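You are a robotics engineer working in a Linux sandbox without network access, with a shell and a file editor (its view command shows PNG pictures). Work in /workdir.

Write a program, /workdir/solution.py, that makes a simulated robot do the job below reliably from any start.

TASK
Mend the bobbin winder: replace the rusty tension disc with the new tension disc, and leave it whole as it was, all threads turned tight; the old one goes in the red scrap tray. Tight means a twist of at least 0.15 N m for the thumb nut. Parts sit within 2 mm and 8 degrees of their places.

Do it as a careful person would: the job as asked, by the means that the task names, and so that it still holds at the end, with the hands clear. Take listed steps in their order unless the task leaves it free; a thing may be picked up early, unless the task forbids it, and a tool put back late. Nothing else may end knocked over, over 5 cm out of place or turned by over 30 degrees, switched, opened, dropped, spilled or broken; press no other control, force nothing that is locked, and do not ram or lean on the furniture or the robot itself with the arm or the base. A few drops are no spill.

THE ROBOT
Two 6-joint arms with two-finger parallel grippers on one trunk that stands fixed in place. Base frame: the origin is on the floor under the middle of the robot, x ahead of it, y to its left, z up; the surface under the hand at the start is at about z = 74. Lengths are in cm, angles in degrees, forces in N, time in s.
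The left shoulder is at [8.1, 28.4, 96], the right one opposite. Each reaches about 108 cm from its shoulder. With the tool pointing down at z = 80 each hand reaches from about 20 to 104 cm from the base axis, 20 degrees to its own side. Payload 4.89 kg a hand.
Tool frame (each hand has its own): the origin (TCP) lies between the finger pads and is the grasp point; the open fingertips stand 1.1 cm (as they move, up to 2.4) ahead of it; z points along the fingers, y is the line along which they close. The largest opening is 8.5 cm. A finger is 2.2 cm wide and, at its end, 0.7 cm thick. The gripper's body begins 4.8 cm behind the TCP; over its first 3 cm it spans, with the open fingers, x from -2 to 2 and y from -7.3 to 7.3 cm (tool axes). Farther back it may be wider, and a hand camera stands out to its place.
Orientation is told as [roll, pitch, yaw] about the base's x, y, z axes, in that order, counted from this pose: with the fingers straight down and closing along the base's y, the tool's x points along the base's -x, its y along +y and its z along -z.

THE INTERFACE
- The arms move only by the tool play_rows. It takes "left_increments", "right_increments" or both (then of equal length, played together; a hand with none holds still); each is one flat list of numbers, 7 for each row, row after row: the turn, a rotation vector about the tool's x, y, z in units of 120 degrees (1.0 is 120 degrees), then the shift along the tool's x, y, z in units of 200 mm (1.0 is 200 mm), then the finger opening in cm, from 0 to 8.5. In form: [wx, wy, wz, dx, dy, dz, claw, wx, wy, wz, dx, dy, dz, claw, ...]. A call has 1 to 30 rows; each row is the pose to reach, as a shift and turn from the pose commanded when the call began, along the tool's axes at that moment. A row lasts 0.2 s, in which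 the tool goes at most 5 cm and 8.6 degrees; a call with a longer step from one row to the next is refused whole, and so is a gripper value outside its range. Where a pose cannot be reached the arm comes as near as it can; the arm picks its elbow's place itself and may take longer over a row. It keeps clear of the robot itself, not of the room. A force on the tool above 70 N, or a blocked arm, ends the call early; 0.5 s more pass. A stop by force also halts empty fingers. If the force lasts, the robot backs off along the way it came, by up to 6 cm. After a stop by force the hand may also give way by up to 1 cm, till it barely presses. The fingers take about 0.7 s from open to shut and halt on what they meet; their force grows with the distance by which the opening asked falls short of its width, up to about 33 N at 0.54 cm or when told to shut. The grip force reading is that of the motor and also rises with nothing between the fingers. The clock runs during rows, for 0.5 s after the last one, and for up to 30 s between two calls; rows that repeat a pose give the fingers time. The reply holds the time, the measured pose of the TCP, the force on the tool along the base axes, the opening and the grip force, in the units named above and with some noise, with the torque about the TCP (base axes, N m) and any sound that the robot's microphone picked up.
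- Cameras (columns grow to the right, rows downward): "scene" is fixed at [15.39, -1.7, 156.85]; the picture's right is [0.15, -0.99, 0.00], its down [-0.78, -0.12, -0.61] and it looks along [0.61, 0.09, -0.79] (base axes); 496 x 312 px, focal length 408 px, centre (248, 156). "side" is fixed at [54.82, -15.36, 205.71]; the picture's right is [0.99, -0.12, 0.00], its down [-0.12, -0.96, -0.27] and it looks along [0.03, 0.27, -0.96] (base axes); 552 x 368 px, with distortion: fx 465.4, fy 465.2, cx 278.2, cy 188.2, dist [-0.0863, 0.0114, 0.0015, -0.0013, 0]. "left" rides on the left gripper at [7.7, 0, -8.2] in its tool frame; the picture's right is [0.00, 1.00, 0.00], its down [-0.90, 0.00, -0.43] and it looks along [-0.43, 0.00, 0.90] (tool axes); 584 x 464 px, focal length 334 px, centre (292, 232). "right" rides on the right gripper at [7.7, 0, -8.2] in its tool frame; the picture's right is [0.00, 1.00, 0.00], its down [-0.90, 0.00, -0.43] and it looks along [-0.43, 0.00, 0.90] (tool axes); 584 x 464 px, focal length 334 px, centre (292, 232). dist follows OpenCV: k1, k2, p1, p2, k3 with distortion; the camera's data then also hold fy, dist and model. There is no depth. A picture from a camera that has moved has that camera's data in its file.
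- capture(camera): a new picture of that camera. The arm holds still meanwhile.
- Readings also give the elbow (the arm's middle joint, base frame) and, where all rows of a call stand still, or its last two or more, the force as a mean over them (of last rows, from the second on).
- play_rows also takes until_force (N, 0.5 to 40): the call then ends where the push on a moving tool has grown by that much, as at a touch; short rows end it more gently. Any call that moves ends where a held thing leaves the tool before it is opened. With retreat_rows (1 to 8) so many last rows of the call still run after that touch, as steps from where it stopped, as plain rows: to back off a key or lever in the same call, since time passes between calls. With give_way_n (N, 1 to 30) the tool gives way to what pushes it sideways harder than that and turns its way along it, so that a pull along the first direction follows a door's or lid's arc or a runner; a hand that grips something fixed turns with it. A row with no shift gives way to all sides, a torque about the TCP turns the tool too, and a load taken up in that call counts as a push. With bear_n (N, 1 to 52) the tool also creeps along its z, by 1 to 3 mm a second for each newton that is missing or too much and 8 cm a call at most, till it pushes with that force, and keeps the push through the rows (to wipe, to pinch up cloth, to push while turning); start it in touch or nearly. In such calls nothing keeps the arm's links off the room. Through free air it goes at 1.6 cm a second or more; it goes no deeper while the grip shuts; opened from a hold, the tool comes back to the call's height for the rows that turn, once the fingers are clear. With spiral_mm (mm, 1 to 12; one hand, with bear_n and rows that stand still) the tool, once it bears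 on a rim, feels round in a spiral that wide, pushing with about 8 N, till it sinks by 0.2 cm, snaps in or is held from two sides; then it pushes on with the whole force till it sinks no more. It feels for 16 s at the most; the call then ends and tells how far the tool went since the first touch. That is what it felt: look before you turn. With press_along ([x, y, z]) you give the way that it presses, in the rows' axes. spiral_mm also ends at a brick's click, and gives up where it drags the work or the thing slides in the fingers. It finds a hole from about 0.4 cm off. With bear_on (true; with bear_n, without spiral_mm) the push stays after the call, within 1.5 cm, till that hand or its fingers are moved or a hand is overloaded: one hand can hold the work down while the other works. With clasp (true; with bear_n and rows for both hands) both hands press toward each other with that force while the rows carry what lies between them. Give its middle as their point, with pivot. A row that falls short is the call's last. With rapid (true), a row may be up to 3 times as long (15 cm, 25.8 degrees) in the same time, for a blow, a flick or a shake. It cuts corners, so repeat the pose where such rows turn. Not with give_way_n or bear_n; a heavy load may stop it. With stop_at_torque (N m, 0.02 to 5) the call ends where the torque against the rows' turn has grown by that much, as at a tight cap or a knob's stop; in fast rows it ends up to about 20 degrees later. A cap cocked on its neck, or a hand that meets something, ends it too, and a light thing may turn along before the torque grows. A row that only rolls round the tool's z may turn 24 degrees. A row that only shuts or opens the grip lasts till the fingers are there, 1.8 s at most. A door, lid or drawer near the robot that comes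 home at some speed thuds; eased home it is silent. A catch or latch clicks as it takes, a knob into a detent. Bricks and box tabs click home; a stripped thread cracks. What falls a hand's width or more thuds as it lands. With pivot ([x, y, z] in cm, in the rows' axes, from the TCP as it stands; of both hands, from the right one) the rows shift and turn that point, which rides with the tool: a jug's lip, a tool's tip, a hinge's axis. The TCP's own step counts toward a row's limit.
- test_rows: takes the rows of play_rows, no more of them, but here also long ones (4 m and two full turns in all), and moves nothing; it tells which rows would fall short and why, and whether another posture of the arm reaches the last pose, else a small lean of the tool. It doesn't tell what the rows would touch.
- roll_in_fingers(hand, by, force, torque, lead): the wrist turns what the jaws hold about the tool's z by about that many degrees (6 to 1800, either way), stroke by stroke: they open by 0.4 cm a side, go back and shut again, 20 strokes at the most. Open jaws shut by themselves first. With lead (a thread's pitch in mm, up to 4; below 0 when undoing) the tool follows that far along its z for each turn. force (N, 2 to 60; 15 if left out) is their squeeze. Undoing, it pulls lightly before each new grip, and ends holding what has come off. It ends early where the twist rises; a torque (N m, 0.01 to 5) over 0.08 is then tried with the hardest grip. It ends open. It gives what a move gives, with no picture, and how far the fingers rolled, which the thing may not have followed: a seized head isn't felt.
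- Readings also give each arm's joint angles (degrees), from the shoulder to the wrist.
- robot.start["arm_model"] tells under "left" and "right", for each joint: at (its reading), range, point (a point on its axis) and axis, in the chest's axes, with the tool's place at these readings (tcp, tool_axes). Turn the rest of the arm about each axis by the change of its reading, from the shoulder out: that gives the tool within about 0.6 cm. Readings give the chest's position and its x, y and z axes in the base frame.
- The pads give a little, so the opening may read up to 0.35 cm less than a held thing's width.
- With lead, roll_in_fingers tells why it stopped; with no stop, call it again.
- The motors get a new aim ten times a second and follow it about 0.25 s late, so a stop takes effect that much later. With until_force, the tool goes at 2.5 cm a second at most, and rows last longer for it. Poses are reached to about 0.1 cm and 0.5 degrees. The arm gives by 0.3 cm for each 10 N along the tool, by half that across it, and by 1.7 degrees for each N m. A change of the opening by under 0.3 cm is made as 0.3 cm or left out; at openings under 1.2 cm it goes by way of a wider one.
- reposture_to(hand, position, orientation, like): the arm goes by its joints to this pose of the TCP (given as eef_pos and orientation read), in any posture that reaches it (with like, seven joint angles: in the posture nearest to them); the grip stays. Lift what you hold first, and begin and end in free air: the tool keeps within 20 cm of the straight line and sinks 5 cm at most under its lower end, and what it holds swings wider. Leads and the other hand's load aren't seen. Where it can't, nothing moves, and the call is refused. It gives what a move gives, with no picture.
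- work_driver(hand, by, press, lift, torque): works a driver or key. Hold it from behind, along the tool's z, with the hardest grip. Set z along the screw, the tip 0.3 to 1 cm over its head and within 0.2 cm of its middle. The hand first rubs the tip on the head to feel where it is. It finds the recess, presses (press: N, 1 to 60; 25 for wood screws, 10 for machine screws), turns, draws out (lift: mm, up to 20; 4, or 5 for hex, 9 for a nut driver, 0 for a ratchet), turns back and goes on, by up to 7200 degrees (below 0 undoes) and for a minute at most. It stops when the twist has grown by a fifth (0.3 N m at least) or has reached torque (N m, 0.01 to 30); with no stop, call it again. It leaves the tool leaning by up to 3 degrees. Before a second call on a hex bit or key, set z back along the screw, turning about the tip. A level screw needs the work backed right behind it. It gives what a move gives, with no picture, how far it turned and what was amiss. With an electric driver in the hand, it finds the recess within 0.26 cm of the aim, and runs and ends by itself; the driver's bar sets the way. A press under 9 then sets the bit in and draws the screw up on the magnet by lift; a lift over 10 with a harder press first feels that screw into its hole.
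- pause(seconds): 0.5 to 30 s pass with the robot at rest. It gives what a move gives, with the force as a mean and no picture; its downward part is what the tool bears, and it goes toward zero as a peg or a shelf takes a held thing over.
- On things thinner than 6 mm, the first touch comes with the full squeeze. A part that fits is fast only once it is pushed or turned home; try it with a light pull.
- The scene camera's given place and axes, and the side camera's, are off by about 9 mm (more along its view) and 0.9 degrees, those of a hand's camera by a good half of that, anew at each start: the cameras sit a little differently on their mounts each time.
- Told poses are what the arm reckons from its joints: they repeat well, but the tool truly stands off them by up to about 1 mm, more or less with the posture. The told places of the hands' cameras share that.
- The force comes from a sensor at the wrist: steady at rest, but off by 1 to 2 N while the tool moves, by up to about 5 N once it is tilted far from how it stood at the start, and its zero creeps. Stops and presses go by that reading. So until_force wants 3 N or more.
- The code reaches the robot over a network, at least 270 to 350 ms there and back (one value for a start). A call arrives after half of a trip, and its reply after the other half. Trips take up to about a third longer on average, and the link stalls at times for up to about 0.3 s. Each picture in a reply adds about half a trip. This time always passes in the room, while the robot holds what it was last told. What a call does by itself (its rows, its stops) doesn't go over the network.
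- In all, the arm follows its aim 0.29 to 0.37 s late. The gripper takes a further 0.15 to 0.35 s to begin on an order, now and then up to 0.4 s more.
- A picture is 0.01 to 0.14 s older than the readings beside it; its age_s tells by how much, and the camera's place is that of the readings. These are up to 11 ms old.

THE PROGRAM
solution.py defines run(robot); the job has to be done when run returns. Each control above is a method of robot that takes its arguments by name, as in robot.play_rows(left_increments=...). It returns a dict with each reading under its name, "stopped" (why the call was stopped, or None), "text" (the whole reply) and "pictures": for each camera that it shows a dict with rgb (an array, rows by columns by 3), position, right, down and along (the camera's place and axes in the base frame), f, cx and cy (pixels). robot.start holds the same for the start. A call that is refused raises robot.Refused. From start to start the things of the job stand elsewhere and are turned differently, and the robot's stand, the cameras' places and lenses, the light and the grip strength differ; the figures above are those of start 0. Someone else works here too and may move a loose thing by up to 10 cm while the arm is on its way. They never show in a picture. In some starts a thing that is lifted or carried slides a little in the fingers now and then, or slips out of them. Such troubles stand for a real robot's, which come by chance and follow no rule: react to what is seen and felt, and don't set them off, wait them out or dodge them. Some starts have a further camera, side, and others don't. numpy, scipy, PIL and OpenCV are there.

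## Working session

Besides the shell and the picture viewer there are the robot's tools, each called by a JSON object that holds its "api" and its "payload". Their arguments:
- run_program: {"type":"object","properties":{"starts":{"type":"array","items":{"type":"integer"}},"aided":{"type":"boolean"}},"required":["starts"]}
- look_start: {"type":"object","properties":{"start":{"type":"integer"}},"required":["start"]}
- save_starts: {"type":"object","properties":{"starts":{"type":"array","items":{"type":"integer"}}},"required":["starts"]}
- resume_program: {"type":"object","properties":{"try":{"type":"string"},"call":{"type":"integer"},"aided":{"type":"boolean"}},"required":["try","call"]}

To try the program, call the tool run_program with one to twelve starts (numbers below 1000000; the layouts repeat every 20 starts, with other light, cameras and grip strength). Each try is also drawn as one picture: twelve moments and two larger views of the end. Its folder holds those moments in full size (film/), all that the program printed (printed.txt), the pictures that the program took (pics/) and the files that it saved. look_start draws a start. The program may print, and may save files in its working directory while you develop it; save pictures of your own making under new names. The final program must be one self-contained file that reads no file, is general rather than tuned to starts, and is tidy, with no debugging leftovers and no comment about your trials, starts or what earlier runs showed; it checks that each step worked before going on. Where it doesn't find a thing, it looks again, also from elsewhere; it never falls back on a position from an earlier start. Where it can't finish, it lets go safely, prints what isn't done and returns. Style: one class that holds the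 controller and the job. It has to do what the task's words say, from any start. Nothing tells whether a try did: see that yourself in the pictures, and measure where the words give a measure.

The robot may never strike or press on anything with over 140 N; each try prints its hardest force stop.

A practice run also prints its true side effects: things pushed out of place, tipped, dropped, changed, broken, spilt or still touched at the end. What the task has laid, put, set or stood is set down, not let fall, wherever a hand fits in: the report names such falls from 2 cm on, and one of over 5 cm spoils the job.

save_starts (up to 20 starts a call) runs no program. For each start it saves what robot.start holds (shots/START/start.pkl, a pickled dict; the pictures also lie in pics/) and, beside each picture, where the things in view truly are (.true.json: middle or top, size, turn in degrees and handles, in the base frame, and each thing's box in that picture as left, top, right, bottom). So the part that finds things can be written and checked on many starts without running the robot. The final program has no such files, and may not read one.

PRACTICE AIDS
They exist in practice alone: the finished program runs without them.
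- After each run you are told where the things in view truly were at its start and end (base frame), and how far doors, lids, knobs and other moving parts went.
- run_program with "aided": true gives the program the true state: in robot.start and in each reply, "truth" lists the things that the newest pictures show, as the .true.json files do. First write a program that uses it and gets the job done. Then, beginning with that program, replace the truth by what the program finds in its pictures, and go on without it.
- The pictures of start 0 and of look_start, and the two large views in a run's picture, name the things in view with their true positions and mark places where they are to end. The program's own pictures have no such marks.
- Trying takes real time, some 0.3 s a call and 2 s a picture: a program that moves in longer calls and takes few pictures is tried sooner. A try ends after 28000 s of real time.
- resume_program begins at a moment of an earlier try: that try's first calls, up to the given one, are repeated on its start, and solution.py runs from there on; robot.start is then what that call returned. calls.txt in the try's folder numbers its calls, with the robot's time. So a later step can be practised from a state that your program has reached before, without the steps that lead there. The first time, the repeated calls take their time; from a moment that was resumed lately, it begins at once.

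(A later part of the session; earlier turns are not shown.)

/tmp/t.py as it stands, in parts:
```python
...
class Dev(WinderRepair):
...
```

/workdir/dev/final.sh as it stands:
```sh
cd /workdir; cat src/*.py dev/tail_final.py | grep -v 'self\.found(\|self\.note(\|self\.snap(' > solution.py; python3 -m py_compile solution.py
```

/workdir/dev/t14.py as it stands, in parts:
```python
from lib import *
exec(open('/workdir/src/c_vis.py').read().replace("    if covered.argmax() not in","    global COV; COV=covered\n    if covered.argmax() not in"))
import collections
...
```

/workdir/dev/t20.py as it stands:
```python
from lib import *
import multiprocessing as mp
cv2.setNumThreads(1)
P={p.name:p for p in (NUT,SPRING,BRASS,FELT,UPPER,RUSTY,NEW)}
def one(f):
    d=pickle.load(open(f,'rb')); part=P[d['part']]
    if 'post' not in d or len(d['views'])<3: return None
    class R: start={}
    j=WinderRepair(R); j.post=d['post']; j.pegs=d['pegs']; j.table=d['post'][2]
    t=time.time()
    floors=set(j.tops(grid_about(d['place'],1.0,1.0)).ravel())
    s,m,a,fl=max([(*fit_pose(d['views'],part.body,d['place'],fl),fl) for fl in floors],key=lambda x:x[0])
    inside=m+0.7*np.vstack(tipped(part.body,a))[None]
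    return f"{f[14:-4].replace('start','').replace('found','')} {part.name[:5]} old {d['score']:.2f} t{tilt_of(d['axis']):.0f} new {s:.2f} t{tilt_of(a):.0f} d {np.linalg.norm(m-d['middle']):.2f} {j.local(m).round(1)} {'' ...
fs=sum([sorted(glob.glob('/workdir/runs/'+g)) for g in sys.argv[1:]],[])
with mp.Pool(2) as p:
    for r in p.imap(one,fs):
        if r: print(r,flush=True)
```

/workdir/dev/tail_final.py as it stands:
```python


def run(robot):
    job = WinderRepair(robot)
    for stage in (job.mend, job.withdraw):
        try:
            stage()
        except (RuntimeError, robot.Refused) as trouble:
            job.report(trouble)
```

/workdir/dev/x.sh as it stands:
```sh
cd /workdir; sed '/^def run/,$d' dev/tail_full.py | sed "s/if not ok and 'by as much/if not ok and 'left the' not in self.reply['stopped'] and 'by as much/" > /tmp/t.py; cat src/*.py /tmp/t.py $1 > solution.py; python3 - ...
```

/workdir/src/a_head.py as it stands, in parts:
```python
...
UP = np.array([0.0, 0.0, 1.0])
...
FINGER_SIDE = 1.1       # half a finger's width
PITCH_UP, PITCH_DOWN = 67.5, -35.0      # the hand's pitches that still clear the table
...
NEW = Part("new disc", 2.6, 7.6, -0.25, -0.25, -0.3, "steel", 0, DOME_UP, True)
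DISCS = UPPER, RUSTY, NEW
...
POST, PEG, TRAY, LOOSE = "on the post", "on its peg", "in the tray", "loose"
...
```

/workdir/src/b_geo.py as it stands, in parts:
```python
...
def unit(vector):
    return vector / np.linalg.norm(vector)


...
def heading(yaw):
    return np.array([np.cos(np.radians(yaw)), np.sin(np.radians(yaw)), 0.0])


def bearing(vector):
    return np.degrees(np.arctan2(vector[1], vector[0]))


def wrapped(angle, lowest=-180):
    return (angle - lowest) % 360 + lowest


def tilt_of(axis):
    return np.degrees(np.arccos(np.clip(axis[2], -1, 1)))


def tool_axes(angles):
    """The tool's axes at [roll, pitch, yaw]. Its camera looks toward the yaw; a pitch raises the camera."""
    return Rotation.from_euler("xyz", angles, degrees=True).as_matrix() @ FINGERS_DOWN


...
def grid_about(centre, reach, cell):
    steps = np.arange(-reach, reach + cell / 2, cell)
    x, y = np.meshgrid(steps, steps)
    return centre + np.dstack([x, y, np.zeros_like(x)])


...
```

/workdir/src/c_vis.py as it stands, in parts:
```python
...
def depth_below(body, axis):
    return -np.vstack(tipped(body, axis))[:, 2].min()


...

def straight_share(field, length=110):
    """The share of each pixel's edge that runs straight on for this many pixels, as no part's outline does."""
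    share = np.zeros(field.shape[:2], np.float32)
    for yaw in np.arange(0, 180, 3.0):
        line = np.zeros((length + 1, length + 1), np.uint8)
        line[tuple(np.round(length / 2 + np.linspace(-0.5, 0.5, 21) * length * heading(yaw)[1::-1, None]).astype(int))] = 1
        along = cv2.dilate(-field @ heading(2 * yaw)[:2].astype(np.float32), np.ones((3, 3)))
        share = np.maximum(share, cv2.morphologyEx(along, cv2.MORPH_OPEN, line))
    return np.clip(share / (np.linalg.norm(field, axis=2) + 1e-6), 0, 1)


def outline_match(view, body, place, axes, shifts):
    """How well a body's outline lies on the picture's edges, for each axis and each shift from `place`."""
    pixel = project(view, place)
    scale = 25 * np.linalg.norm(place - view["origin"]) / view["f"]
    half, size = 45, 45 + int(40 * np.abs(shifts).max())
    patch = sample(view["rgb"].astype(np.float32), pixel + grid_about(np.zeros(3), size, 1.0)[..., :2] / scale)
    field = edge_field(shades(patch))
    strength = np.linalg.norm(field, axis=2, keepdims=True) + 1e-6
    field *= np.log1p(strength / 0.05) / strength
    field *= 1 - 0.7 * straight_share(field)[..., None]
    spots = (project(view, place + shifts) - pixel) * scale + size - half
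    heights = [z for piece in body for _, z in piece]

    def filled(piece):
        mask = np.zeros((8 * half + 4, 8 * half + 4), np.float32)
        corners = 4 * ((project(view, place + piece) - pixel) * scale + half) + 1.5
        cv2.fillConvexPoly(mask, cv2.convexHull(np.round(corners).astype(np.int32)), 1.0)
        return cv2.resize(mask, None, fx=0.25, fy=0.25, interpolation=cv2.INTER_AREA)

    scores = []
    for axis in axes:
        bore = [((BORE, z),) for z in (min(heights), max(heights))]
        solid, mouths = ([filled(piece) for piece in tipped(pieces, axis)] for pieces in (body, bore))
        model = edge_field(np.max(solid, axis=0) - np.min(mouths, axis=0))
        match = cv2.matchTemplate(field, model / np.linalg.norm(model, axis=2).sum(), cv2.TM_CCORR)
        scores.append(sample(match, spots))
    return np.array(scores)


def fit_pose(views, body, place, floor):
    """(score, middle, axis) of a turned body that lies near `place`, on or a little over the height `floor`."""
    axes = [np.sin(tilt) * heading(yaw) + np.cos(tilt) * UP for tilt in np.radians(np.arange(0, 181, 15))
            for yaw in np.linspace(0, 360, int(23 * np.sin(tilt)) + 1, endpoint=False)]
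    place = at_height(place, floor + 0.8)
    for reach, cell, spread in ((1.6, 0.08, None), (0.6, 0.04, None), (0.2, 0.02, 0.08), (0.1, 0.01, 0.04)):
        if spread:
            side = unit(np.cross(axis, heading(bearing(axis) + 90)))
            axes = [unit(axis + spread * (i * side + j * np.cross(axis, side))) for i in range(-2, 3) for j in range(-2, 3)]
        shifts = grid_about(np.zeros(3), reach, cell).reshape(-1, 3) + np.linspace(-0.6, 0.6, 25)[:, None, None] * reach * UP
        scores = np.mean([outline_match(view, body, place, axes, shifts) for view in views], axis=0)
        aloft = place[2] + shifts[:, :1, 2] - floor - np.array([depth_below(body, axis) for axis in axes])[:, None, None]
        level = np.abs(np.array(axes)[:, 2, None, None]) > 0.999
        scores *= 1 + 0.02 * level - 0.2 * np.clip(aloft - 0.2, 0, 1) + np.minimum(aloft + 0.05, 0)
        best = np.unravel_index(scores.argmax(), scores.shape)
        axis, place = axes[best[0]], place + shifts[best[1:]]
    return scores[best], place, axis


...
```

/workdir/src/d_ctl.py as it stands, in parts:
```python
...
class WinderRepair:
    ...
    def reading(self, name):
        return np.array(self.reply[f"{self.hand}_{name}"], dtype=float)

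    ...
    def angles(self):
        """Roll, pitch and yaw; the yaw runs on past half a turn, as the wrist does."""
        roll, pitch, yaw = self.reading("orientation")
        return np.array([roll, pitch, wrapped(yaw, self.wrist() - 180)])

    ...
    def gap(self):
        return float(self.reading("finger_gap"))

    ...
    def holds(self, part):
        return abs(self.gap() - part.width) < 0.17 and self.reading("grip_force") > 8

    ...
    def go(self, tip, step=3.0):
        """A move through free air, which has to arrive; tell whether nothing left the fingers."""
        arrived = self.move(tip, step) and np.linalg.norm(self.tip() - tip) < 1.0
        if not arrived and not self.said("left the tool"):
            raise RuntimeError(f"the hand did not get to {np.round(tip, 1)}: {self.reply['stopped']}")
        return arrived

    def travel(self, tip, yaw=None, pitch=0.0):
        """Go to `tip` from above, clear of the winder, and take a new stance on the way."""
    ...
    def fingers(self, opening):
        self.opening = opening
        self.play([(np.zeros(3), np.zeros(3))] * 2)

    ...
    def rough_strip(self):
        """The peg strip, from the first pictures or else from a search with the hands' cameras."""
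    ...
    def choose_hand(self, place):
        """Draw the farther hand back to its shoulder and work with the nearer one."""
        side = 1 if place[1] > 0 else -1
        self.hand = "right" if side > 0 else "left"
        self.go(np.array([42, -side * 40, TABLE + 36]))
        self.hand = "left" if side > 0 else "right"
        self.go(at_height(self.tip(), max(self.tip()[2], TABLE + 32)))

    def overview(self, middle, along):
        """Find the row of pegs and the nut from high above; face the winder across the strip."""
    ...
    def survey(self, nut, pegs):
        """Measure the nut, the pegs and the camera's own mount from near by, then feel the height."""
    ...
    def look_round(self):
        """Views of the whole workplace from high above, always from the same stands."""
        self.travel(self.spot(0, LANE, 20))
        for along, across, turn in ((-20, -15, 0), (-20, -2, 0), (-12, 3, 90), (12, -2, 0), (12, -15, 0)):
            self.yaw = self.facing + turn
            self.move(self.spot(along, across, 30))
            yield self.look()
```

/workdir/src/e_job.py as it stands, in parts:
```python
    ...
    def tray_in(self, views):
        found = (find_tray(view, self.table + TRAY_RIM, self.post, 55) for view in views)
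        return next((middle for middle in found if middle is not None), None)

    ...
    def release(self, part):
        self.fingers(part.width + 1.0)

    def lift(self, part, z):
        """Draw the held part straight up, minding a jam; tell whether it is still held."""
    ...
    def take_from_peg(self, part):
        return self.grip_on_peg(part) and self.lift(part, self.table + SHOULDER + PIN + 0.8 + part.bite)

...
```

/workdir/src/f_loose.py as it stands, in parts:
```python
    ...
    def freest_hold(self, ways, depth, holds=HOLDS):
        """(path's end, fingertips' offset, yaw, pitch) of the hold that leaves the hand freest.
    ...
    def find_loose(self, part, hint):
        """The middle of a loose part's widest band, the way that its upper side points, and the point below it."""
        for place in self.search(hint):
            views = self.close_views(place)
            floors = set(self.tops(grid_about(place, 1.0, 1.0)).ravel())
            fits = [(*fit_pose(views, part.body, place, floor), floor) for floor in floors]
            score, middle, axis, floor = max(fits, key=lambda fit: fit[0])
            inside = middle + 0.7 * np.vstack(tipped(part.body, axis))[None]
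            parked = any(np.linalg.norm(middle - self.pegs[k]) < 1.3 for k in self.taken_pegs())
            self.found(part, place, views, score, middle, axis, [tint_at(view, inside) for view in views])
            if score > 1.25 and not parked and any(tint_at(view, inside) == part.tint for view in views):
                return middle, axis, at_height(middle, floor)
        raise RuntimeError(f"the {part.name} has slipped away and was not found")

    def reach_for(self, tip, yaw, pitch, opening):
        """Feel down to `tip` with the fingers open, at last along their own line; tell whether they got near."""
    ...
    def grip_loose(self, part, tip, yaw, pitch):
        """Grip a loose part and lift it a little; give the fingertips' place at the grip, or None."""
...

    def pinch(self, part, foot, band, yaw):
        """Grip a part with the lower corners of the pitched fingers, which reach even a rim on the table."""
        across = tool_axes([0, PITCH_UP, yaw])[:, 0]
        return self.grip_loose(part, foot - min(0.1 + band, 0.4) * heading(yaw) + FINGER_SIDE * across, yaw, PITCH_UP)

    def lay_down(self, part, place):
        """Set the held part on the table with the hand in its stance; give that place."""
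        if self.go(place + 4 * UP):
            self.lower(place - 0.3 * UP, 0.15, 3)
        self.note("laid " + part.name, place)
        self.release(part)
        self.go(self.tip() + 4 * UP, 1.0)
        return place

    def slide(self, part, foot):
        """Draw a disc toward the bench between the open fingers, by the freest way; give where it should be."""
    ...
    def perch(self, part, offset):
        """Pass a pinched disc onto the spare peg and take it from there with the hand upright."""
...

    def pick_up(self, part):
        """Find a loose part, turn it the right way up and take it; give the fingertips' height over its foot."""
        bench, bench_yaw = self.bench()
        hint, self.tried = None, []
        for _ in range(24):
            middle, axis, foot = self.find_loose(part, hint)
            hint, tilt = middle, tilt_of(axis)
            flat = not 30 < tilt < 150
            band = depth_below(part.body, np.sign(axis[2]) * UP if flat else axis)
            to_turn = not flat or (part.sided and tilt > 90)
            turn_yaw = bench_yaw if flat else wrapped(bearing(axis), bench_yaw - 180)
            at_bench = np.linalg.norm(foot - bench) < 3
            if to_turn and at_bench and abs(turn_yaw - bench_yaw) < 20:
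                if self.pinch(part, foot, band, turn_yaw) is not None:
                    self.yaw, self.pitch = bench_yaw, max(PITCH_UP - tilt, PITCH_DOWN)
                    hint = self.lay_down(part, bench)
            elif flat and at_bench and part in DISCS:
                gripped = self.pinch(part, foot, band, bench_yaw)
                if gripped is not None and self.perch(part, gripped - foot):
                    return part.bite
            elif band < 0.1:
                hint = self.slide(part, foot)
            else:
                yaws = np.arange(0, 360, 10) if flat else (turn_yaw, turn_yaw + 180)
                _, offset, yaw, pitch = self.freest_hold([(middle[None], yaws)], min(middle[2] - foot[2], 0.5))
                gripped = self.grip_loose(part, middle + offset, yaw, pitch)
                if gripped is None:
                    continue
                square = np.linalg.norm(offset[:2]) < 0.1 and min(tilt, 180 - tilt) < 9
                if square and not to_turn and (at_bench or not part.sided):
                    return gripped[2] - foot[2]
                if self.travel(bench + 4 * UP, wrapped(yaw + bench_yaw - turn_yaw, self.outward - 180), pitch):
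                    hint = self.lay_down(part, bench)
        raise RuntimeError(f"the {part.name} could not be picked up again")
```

```bash
cd /workdir && sed -i 's/score > 1.25 and/score > 1.0 and/; s/parked = any(np.linalg.norm(middle - self.pegs\[k\]) < 1.3 for/parked = any(np.linalg.norm((middle - self.pegs[k])[:2]) < 1.3 for/' src/f_loose.py && cat > dev/x5.py <<'EOF'
def run(robot):
    """steep pinch with variations"""
    out = open('full.txt', 'w'); import builtins; real = builtins.print
    globals()['print'] = lambda *a: real(*a, file=out, flush=True)
    job = Dev(robot)
    middle, along = job.rough_strip(); job.choose_hand(middle); job.survey(*job.overview(middle, along))
    job.references = list(job.look_round()); job.tray = job.tray_in(job.references)
    assert job.take_from_peg(NEW); job.places[NEW] = LOOSE
    bench, yaw = job.bench(); job.travel(bench + 4 * UP); hint = job.lay_down(NEW, bench)
    for behind, dyaw, pitch in [(.15, 0, 67.5), (.15, 0, 67.5), (0, 0, 67.5), (.3, 0, 67.5), (.45, 0, 67.5), (-.1, 0, 67.5), (.15, 0, 65), (.3, 0, 65), (.15, 10, 67.5), (.3, 10, 67.5)]:
        middle, axis, foot = job.find_loose(NEW, hint); hint = middle
        y = yaw + dyaw; across = tool_axes([0, pitch, y])[:, 0]
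        tip = foot - behind * heading(y) + FINGER_SIDE * across
        job.reach_for(tip, y, pitch, 3.6); a = job.angles(); h = job.tip()[2] - tip[2]; F = job.reading('wrist_force')[2]
        job.fingers(2.0); g = job.gap(); gf = job.reading('grip_force'); gripped = job.tip()
        ok = job.holds(NEW) and job.lift(NEW, gripped[2] + 3)
        print(f'RES behind {behind} dyaw {dyaw} pitch {pitch} read {a[1]:.1f} roll {a[0]:.1f} h {h:.2f} F {F:.0f} gap {g} grip {gf} -> {ok} {job.gap()}')
        if ok: hint = job.lay_down(NEW, bench + gripped - foot)
        else: job.release(NEW); job.go(job.tip() + 3 * UP, 1.0)
EOF
sh dev/x.sh dev/x5.py
```

```text
(no output)
```

{"api": "run_program", "payload": {"starts": [12,2,6,10], "aided": true}}

```text
start 12: the program ran to its end; ended at 801 s after 331 calls; force stops 0; side effects: none; picture: runs/038_start12/film.png
truly, at the start (base frame, cm): tension disc middle [48.2, -25.5, 75.9], turned 180.0 degrees; tension disc middle [69.8, -39.0, 82.0], turned 180.0 degrees; brass washer middle [69.8, -39.0, 82.8], turned 180.0 degrees; tension spring middle [69.8, -39.0, 83.7], turned 180.0 degrees; thumb nut middle [69.8, -39.0, 85.1], turned 180.0 degrees; rusty tension disc middle [69.8, -39.0, 81.7], turned 180.0 degrees; red scrap tray top [46.6, -36.8, 74.4], turned -106.0 degrees; winder leaflet middle [62.8, -64.5, 87.3], turned 161.0 degrees; scrap tray middle [46.6, -36.8, 75.2], turned 164.0 degrees
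truly, at the end (base frame, cm): tension disc middle [91.8, -31.1, 74.2], turned -168.0 degrees; brass washer middle [69.8, -39.0, 82.8], turned 180.0 degrees; thumb nut middle [69.8, -39.0, 85.1], turned 180.0 degrees; red scrap tray top [46.6, -36.8, 74.4], turned -106.0 degrees; plastic bobbin middle [115.5, -52.0, 74.4], turned 172.0 degrees; plastic bobbin middle [120.7, -52.0, 74.4], turned 176.0 degrees; bobbin case middle [115.5, -57.8, 74.7], turned -175.0 degrees; bobbin case middle [121.1, -57.8, 74.7], turned 172.0 degrees

start 2: the program ran to its end; ended at 808 s after 348 calls; force stops 0; side effects: none; picture: runs/038_start2/film.png
truly, at the start (base frame, cm): tension disc middle [38.2, -20.5, 75.9], turned 180.0 degrees; tension disc middle [59.8, -34.0, 82.0], turned 180.0 degrees; brass washer middle [59.8, -34.0, 82.8], turned 180.0 degrees; tension spring middle [59.8, -34.0, 83.7], turned 180.0 degrees; thumb nut middle [59.8, -34.0, 85.1], turned 180.0 degrees; rusty tension disc middle [59.8, -34.0, 81.7], turned 180.0 degrees; red scrap tray top [33.3, -37.9, 74.4], turned -79.0 degrees; winder leaflet middle [58.5, -60.7, 87.3], turned 176.0 degrees; scrap tray middle [33.3, -37.9, 75.2], turned -169.0 degrees
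truly, at the end (base frame, cm): tension disc middle [87.3, -24.7, 74.2], turned -172.0 degrees; tension disc middle [59.8, -34.0, 82.0], turned 180.0 degrees; brass washer middle [59.8, -34.0, 82.8], turned 180.0 degrees; tension spring middle [59.8, -34.0, 83.7], turned 180.0 degrees; thumb nut middle [59.8, -34.0, 85.1], turned 180.0 degrees; rusty tension disc middle [59.8, -34.0, 81.7], turned 180.0 degrees; red scrap tray top [33.3, -37.9, 74.4], turned -79.0 degrees; plastic bobbin middle [105.5, -47.0, 74.4], turned 172.0 degrees; plastic bobbin middle [110.7, -47.0, 74.4], turned 176.0 degrees; bobbin case middle [105.5, -52.8, 74.7], turned -175.0 degrees; bobbin case middle [111.1, -52.8, 74.7], turned 172.0 degrees; hemming foot middle [105.5, -59.5, 75.2], turned -175.0 degrees; oil bottle middle [118.0, -53.2, 76.1], turned 176.0 degrees

start 6: the program ran to its end; ended at 880 s after 373 calls; force stops 0; side effects: none; picture: runs/038_start6/film.png
truly, at the start (base frame, cm): tension disc middle [48.6, 5.4, 75.9], turned -135.0 degrees; tension disc middle [73.4, 11.2, 82.0], turned -135.0 degrees; brass washer middle [73.4, 11.2, 82.8], turned -135.0 degrees; tension spring middle [73.4, 11.2, 83.7], turned -135.0 degrees; thumb nut middle [73.4, 11.2, 85.1], turned -135.0 degrees; rusty tension disc middle [73.4, 11.2, 81.7], turned -135.0 degrees; red scrap tray top [57.6, -5.4, 74.4], turned -59.0 degrees; scrap tray middle [57.6, -5.4, 75.2], turned -149.0 degrees; winder leaflet middle [88.3, -12.6, 87.3], turned -139.0 degrees
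truly, at the end (base frame, cm):

start 10: the program ran to its end; ended at 944 s after 406 calls; force stops 0; side effects: none; picture: runs/038_start10/film.png
truly, at the start (base frame, cm): tension disc middle [55.6, 12.5, 75.9], turned -135.0 degrees; tension disc middle [80.5, 18.2, 82.0], turned -135.0 degrees; brass washer middle [80.5, 18.2, 82.8], turned -135.0 degrees; tension spring middle [80.5, 18.2, 83.7], turned -135.0 degrees; thumb nut middle [80.5, 18.2, 85.1], turned -135.0 degrees; rusty tension disc middle [80.5, 18.2, 81.7], turned -135.0 degrees; red scrap tray top [64.6, -0.3, 74.4], turned -33.0 degrees; scrap tray middle [64.6, -0.3, 75.2], turned -123.0 degrees
truly, at the end (base frame, cm): tension disc middle [89.6, 38.6, 74.2], turned 25.0 degrees; tension disc middle [80.5, 18.2, 82.0], turned -135.0 degrees; brass washer middle [80.5, 18.2, 82.8], turned -135.0 degrees; thumb nut middle [80.5, 18.2, 85.1], turned -135.0 degrees; red scrap tray top [64.6, -0.3, 74.4], turned -33.0 degrees; plastic bobbin middle [122.0, 41.4, 74.4], turned -143.0 degrees; plastic bobbin middle [125.7, 45.0, 74.4], turned -139.0 degrees; bobbin case middle [126.1, 37.3, 74.7], turned -130.0 degrees; bobbin case middle [130.0, 41.2, 74.7], turned -143.0 degrees; hemming foot middle [130.8, 32.5, 75.2], turned -130.0 degrees
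```

```bash
cd /workdir && for s in 12 2 6 10; do echo == $s; grep -E "RES|found" runs/038_start$s/full.txt | sed -E 's/.*found#[0-9]+ new disc: (\[[^]]*\]) tilt ([0-9]+).*/\1 t\2/' | paste - - | cut -c1-150; done
```

```text
== 12
[20.6 -8.3  0.2] t2	RES behind 0.15 dyaw 0 pitch 67.5 read 67.5 roll -0.3 h -0.03 F 2 gap 2.52 grip 22.7 -> True 2.52
[20.7 -8.2  0.2] t2	RES behind 0.15 dyaw 0 pitch 67.5 read 67.5 roll 0.0 h -0.04 F 2 gap 2.52 grip 20.5 -> True 2.49
[20.7 -8.1  0.2] t2	RES behind 0 dyaw 0 pitch 67.5 read 67.4 roll -0.3 h -0.04 F 3 gap 2.35 grip 18.4 -> False 2.35
[20.8 -7.9  0.3] t2	RES behind 0.3 dyaw 0 pitch 67.5 read 67.6 roll -0.3 h -0.05 F 2 gap 2.61 grip 21.9 -> True 2.61
[20.6 -8.2  0.2] t2	RES behind 0.45 dyaw 0 pitch 67.5 read 67.6 roll -0.1 h -0.05 F 2 gap 1.97 grip 0.1 -> False 1.97
[20.6 -8.3  0.2] t2	RES behind -0.1 dyaw 0 pitch 67.5 read 67.7 roll -0.2 h -0.04 F 2 gap 2.41 grip 16.7 -> False 2.41
[20.8 -8.2  0.2] t2	RES behind 0.15 dyaw 0 pitch 65 read 64.9 roll -0.3 h -0.08 F 0 gap 2.49 grip 16.8 -> False 1.71
[21.  -7.9  0.2] t2	RES behind 0.3 dyaw 0 pitch 65 read 65.1 roll -0.6 h -0.05 F 1 gap 1.97 grip 0.1 -> False 1.97
[22.  -8.   0.2] t2	RES behind 0.15 dyaw 10 pitch 67.5 read 67.5 roll -0.3 h 2.06 F -1 gap 2.03 grip 0.0 -> False 2.03
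[22.  -8.   0.2] t2	RES behind 0.3 dyaw 10 pitch 67.5 read 67.8 roll 0.2 h 2.01 F 0 gap 2.0 grip 0.1 -> False 2.0
== 2
[20.4 -8.2  0.2] t2	RES behind 0.15 dyaw 0 pitch 67.5 read 67.9 roll -0.1 h 0.04 F 1 gap 2.53 grip 23.4 -> True 2.53
[20.4 -8.2  0.2] t2	RES behind 0.15 dyaw 0 pitch 67.5 read 67.6 roll -0.2 h 0.01 F 1 gap 2.53 grip 23.2 -> True 2.53
[20.4 -8.2  0.2] t2	RES behind 0 dyaw 0 pitch 67.5 read 67.9 roll 0.0 h 0.01 F 1 gap 1.73 grip 0.0 -> False 1.73
[20.3 -6.8  0.2] t2	RES behind 0.3 dyaw 0 pitch 67.5 read 67.6 roll -0.1 h 0.02 F 1 gap 2.59 grip 30.5 -> True 2.59
[20.4 -8.2  0.2] t2	RES behind 0.45 dyaw 0 pitch 67.5 read 67.6 roll -0.2 h -0.00 F 4 gap 2.0 grip 0.1 -> False 2.0
[21.3 -8.3  1.2] t109	[28.4 -9.8  0.2] t2
RES behind -0.1 dyaw 0 pitch 67.5 read 67.5 roll -0.1 h 0.03 F 1 gap 2.4 grip 22.2 -> False 2.4	[28.3 -9.6  0.2] t2
RES behind 0.15 dyaw 0 pitch 65 read 64.9 roll 0.0 h 0.01 F 2 gap 2.0 grip 0.0 -> False 2.0	[28.2 -9.4  0.3] t2
RES behind 0.3 dyaw 0 pitch 65 read 65.0 roll 0.3 h -0.00 F 2 gap 2.0 grip 0.1 -> False 2.0	[27.6 -9.3  0.3] t2
RES behind 0.15 dyaw 10 pitch 67.5 read 67.6 roll -0.3 h 1.13 F -0 gap 2.03 grip 0.1 -> False 2.03	[27.6 -9.3  0.3] t2
RES behind 0.3 dyaw 10 pitch 67.5 read 67.6 roll 0.0 h 1.24 F 0 gap 2.03 grip 0.1 -> False 2.03	
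== 6
[20.5 -8.2  0.2] t2	RES behind 0.15 dyaw 0 pitch 67.5 read 67.5 roll 0.5 h 0.02 F 0 gap 2.52 grip 20.2 -> True 2.52
[20.5 -8.2  0.2] t2	RES behind 0.15 dyaw 0 pitch 67.5 read 67.8 roll -0.2 h 0.04 F -0 gap 2.52 grip 21.0 -> True 2.52
[20.5 -8.3  0.3] t2	RES behind 0 dyaw 0 pitch 67.5 read 67.6 roll 0.1 h -0.00 F 2 gap 2.04 grip 0.0 -> False 2.04
[ 19.8 -10.7   1.5] t115	[27.7 -2.7  0.2] t0
RES behind 0.3 dyaw 0 pitch 67.5 read 67.4 roll 0.0 h 0.01 F 0 gap 2.52 grip 25.2 -> True 2.52	[20.5 -8.2  0.2] t2
RES behind 0.45 dyaw 0 pitch 67.5 read 67.5 roll 0.0 h 0.02 F 1 gap 2.52 grip 26.3 -> True 2.52	[20.5 -8.2  0.3] t2
RES behind -0.1 dyaw 0 pitch 67.5 read 67.6 roll 0.2 h 0.01 F -1 gap 2.52 grip 24.4 -> True 2.52	[20.5 -8.3  0.2] t2
RES behind 0.15 dyaw 0 pitch 65 read 64.9 roll 0.1 h 0.00 F 0 gap 2.52 grip 24.6 -> True 2.52	[20.4 -8.3  0.2] t2
RES behind 0.3 dyaw 0 pitch 65 read 64.7 roll -0.2 h 0.01 F 0 gap 2.52 grip 25.2 -> True 2.52	[20.5 -8.3  0.2] t2
RES behind 0.15 dyaw 10 pitch 67.5 read 67.7 roll 0.2 h 0.00 F -1 gap 2.57 grip 24.8 -> True 2.57	[20.4 -8.2  0.2] t2
RES behind 0.3 dyaw 10 pitch 67.5 read 67.3 roll 0.3 h 0.02 F 0 gap 2.57 grip 24.8 -> False 1.89	
== 10
[20.5 -8.3  0.3] t2	RES behind 0.15 dyaw 0 pitch 67.5 read 67.6 roll 0.0 h -0.02 F 0 gap 2.53 grip 18.9 -> True 2.53
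[20.4 -8.2  0.2] t2	RES behind 0.15 dyaw 0 pitch 67.5 read 67.5 roll -0.8 h 0.01 F -2 gap 2.53 grip 19.4 -> True 2.53
[20.4 -8.3  0.2] t2	RES behind 0 dyaw 0 pitch 67.5 read 67.6 roll 0.0 h -0.01 F 1 gap 1.76 grip 1.3 -> False 1.76
[18.5 -7.   1.2] t122	[18.5 -6.5  0.3] t2
RES behind 0.3 dyaw 0 pitch 67.5 read 67.5 roll 0.1 h -0.01 F 1 gap 2.53 grip 18.6 -> True 2.53	[20.4 -8.3  0.2] t2
RES behind 0.45 dyaw 0 pitch 67.5 read 67.8 roll 0.1 h 0.02 F -2 gap 2.53 grip 18.7 -> True 2.53	[20.3 -8.4  0.3] t2
RES behind -0.1 dyaw 0 pitch 67.5 read 67.5 roll 0.1 h 0.01 F -1 gap 1.76 grip 0.0 -> False 1.76	[19.4 -6.2  1.7] t118
[18.1 -4.9  0.3] t2	RES behind 0.15 dyaw 0 pitch 65 read 65.1 roll -0.5 h 0.02 F -2 gap 2.53 grip 19.2 -> True 2.53
[20.5 -8.2  0.3] t2	RES behind 0.3 dyaw 0 pitch 65 read 65.2 roll -0.1 h -0.01 F 1 gap 2.53 grip 18.6 -> True 2.53
[20.4 -8.3  0.3] t2	RES behind 0.15 dyaw 10 pitch 67.5 read 67.4 roll -0.1 h 0.00 F -0 gap 2.53 grip 18.9 -> True 2.53
[20.4 -8.2  0.2] t2	RES behind 0.3 dyaw 10 pitch 67.5 read 67.5 roll -0.1 h -0.01 F 1 gap 2.56 grip 17.6 -> False 1.95
```

```bash
cd /workdir; tail -8 runs/038_start12/full.txt | cut -c1-260; tail -5 runs/038_start2/full.txt | cut -c1-260
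```

```text
566 found#7 new disc: [20.8 -8.2  0.2] tilt 2 az -90 s 1.43 sss [('tensi', 180)]
RES behind 0.15 dyaw 0 pitch 65 read 64.9 roll -0.3 h -0.08 F 0 gap 2.49 grip 16.8 -> False 1.71
628 found#8 new disc: [21.  -7.9  0.2] tilt 2 az -90 s 1.45 sss [('tensi', 180)]
RES behind 0.3 dyaw 0 pitch 65 read 65.1 roll -0.6 h -0.05 F 1 gap 1.97 grip 0.1 -> False 1.97
693 found#9 new disc: [22.  -8.   0.2] tilt 2 az -90 s 1.39 sss [('tensi', 180)]
RES behind 0.15 dyaw 10 pitch 67.5 read 67.5 roll -0.3 h 2.06 F -1 gap 2.03 grip 0.0 -> False 2.03
759 found#10 new disc: [22.  -8.   0.2] tilt 2 az -90 s 1.43 sss [('tensi', 180)]
RES behind 0.3 dyaw 10 pitch 67.5 read 67.8 roll 0.2 h 2.01 F 0 gap 2.0 grip 0.1 -> False 2.0
RES behind 0.3 dyaw 0 pitch 65 read 65.0 roll 0.3 h -0.00 F 2 gap 2.0 grip 0.1 -> False 2.0
711 found#10 new disc: [27.6 -9.3  0.3] tilt 2 az -180 s 1.63 sss [('tensi', 180)]
RES behind 0.15 dyaw 10 pitch 67.5 read 67.6 roll -0.3 h 1.13 F -0 gap 2.03 grip 0.1 -> False 2.03
771 found#11 new disc: [27.6 -9.3  0.3] tilt 2 az -90 s 1.61 sss [('tensi', 180)]
RES behind 0.3 dyaw 10 pitch 67.5 read 67.6 roll 0.0 h 1.24 F 0 gap 2.03 grip 0.1 -> False 2.03
```

```bash
cd /workdir && python3 - <<'EOF'
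p='src/f_loose.py'; s=open(p).read()
a=s.index("    def pinch("); b=s.index("    def lay_down(")
s=s[:a]+'''    def pinch(self, part, corner, yaw):
        """Grip a part with the lower corners of the pitched fingers, which reach even a rim on the table."""
        return self.grip_loose(part, corner + FINGER_SIDE * tool_axes([0, PITCH_UP, yaw])[:, 0], yaw, PITCH_UP)

'''+s[b:]
a=s.index("    def pick_up(")
s=s[:a]+'''    def pick_up(self, part):
        """Find a loose part, turn it the right way up and take it; give the fingertips' height over its foot."""
        bench, bench_yaw = self.bench()
        hint, missed, self.tried = None, False, []
        for attempt in range(24):
            middle, axis, foot = self.find_loose(part, hint)
            hint, tilt = middle, tilt_of(axis)
            flat = not 30 < tilt < 150
            band = depth_below(part.body, np.sign(axis[2]) * UP if flat else axis)
            to_turn = not flat or (part.sided and tilt > 90)
            turn_yaw = bench_yaw if flat else wrapped(bearing(axis), bench_yaw - 180)
            at_bench = np.linalg.norm(foot - bench) < (1.6 if missed else 3)
            in_line = abs(turn_yaw - bench_yaw) < (6 if missed else 20)
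            missed = False
            if at_bench and in_line and (to_turn or part in DISCS):
                behind = min(0.1 + band + 0.07 * (attempt % 3), 0.4)
                gripped = self.pinch(part, foot - behind * heading(turn_yaw), turn_yaw)
                if gripped is None:
                    missed = True
                elif to_turn:
                    self.yaw, self.pitch = bench_yaw, max(PITCH_UP - tilt, PITCH_DOWN)
                    hint = self.lay_down(part, bench)
                elif self.perch(part, gripped - foot):
                    return part.bite
            elif band < 0.1:
                hint = self.slide(part, foot)
            else:
                yaws = np.arange(0, 360, 10) if flat else (turn_yaw, turn_yaw + 180)
                _, offset, yaw, pitch = self.freest_hold([(middle[None], yaws)], min(middle[2] - foot[2], 0.5))
                gripped = self.grip_loose(part, middle + offset, yaw, pitch)
                if gripped is None:
                    continue
                square = np.linalg.norm(offset[:2]) < 0.1 and min(tilt, 180 - tilt) < 9
                if square and not to_turn and (at_bench or not part.sided):
                    return gripped[2] - foot[2]
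                if self.travel(bench + 4 * UP, wrapped(yaw + bench_yaw - turn_yaw, self.outward - 180), pitch):
                    hint = self.lay_down(part, bench)
        raise RuntimeError(f"the {part.name} could not be picked up again")
'''
open(p,'w').write(s)

p='src/c_vis.py'; s=open(p).read()
a=s.index("def straight_share("); b=s.index("def outline_match(")
s=s[:a]+'''def straight_share(field, reach=55):
    """The share of each pixel's edge that runs straight on for `reach` pixels both ways, as no part's outline does."""
    straight = np.zeros(field.shape[:2], np.float32)
    for yaw in range(0, 180, 3):
        columns, rows, _ = np.round(reach + np.outer(heading(yaw), np.linspace(-reach, reach, 21))).astype(int)
        line = np.zeros((2 * reach + 1, 2 * reach + 1), np.uint8)
        line[rows, columns] = 1
        along = cv2.dilate(-field @ heading(2 * yaw)[:2].astype(np.float32), np.ones((3, 3)))
        straight = np.maximum(straight, cv2.morphologyEx(along, cv2.MORPH_OPEN, line))
    return np.clip(straight / (np.linalg.norm(field, axis=2) + 1e-6), 0, 1)


'''+s[b:]
s=s.replace('''            axes = [unit(axis + spread * (i * side + j * np.cross(axis, side))) for i in range(-2, 3) for j in range(-2, 3)]
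        shifts = grid_about(np.zeros(3), reach, cell).reshape(-1, 3) + np.linspace(-0.6, 0.6, 25)[:, None, None] * reach * UP
''','''            axes = [unit(axis + spread * (i * side + j * np.cross(axis, side)))
                    for i in range(-2, 3) for j in range(-2, 3)]
        rises = reach * np.linspace(-0.6, 0.6, 25)[:, None, None]
        shifts = grid_about(np.zeros(3), reach, cell).reshape(-1, 3) + rises * UP
''')
s=s.replace('''        aloft = place[2] + shifts[:, :1, 2] - floor - np.array([depth_below(body, axis) for axis in axes])[:, None, None]
''','''        resting = floor + np.array([depth_below(body, axis) for axis in axes])[:, None, None]
        aloft = place[2] + rises[..., 0] - resting
''')
open(p,'w').write(s)
EOF
cd dev; timeout 550 python3 t20.py '037_start15/found1[7-9].pkl' '037_start6/found0[3-6].pkl' '037_start12/found0[1-8].pkl'; cd ..; awk 'length>120{print FILENAME": "FNR": "length}' src/*.py
```

```text
037_15/17 new d old 2.57 t178 new 2.12 t178 d 0.00 [-22.    7.2   0.7] rrr [('rusty', 180), ('scrap', 0)] 4s
037_15/18 new d old 2.11 t75 new 1.49 t2 d 2.63 [ 2.  -7.8  0.3] sss [] 4s
037_15/19 new d old 2.05 t77 new 1.47 t2 d 2.85 [ 2.  -7.9  0.2] sss [] 7s
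037_6/03 sprin old 1.59 t16 new 1.17 t16 d 0.01 [ 5.9 -1.6  0.5] sss [('tensi', 14)] 4s
037_6/04 sprin old 1.52 t13 new 1.13 t13 d 0.06 [ 6.  -1.6  0.5] sss [('tensi', 13)] 3s
037_6/05 sprin old 1.15 t105 new 0.92 t105 d 0.00 [ 5.8 -0.4  0.9] sss [] 3s
037_6/06 sprin old 1.94 t2 new 1.73 t2 d 0.00 [ 6.8 -6.4  0.2] sss [('tensi', 0)] 3s
037_12/01 thumb old 2.41 t139 new 1.95 t141 d 0.01 [-9.5 -7.9  1. ] sss [('thumb', 0)] 3s
037_12/02 thumb old 2.68 t2 new 2.27 t2 d 0.00 [20.6 -8.2  1. ] sss [('thumb', 0)] 3s
037_12/03 sprin old 1.69 t2 new 1.39 t2 d 0.01 [-5.5 -7.6  0.2] sss [('tensi', 0)] 3s
037_12/04 sprin old 2.30 t2 new 1.94 t0 d 0.00 [20.6 -8.2  0.2] sss [('tensi', 0)] 3s
037_12/05 brass old 2.98 t2 new 2.20 t2 d 0.00 [  5.1 -12.2   1.2] bbb [('brass', 180)] 9s
037_12/06 brass old 3.48 t2 new 3.13 t2 d 0.00 [19.9 -7.8  0.3] bbb [('brass', 180)] 4s
037_12/07 felt  old 4.07 t2 new 3.47 t2 d 0.00 [-1.  -4.6  5.6] fff [('felt ', 0)] 9s
037_12/08 upper old 1.70 t178 new 1.41 t178 d 0.00 [12.5  0.8  0.2] sss [('tensi', 180)] 5s
```

```bash
cd /workdir && sh dev/final.sh && wc -l solution.py && python3 -m pyflakes solution.py 2>/dev/null; grep -n "note\|snap\|self.found" solution.py; python3 - <<'EOF'
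import ast,re
s=open('/workdir/solution.py').read(); t=ast.parse(s)
names=[n.name for n in ast.walk(t) if isinstance(n,ast.FunctionDef)]
for n in t.body:
    if isinstance(n,ast.Assign):
        names+= [x.id for tg in n.targets for x in ast.walk(tg) if isinstance(x,ast.Name)]
print('unused', [n for n in names if len(re.findall(r'\b'+n+r'\b',s))<2])
for f in ast.walk(t):
    if isinstance(f,ast.FunctionDef):
        st={x.id for x in ast.walk(f) if isinstance(x,ast.Name) and isinstance(x.ctx,ast.Store)}|{a.arg for a in f.args.args}
        ld={x.id for x in ast.walk(f) if isinstance(x,ast.Name) and isinstance(x.ctx,ast.Load)}
        u=st-ld-{'_','self'}
        if u: print(f.name,u)
EOF
```

```text
1179 solution.py
unused ['on_plane', '__init__']
```

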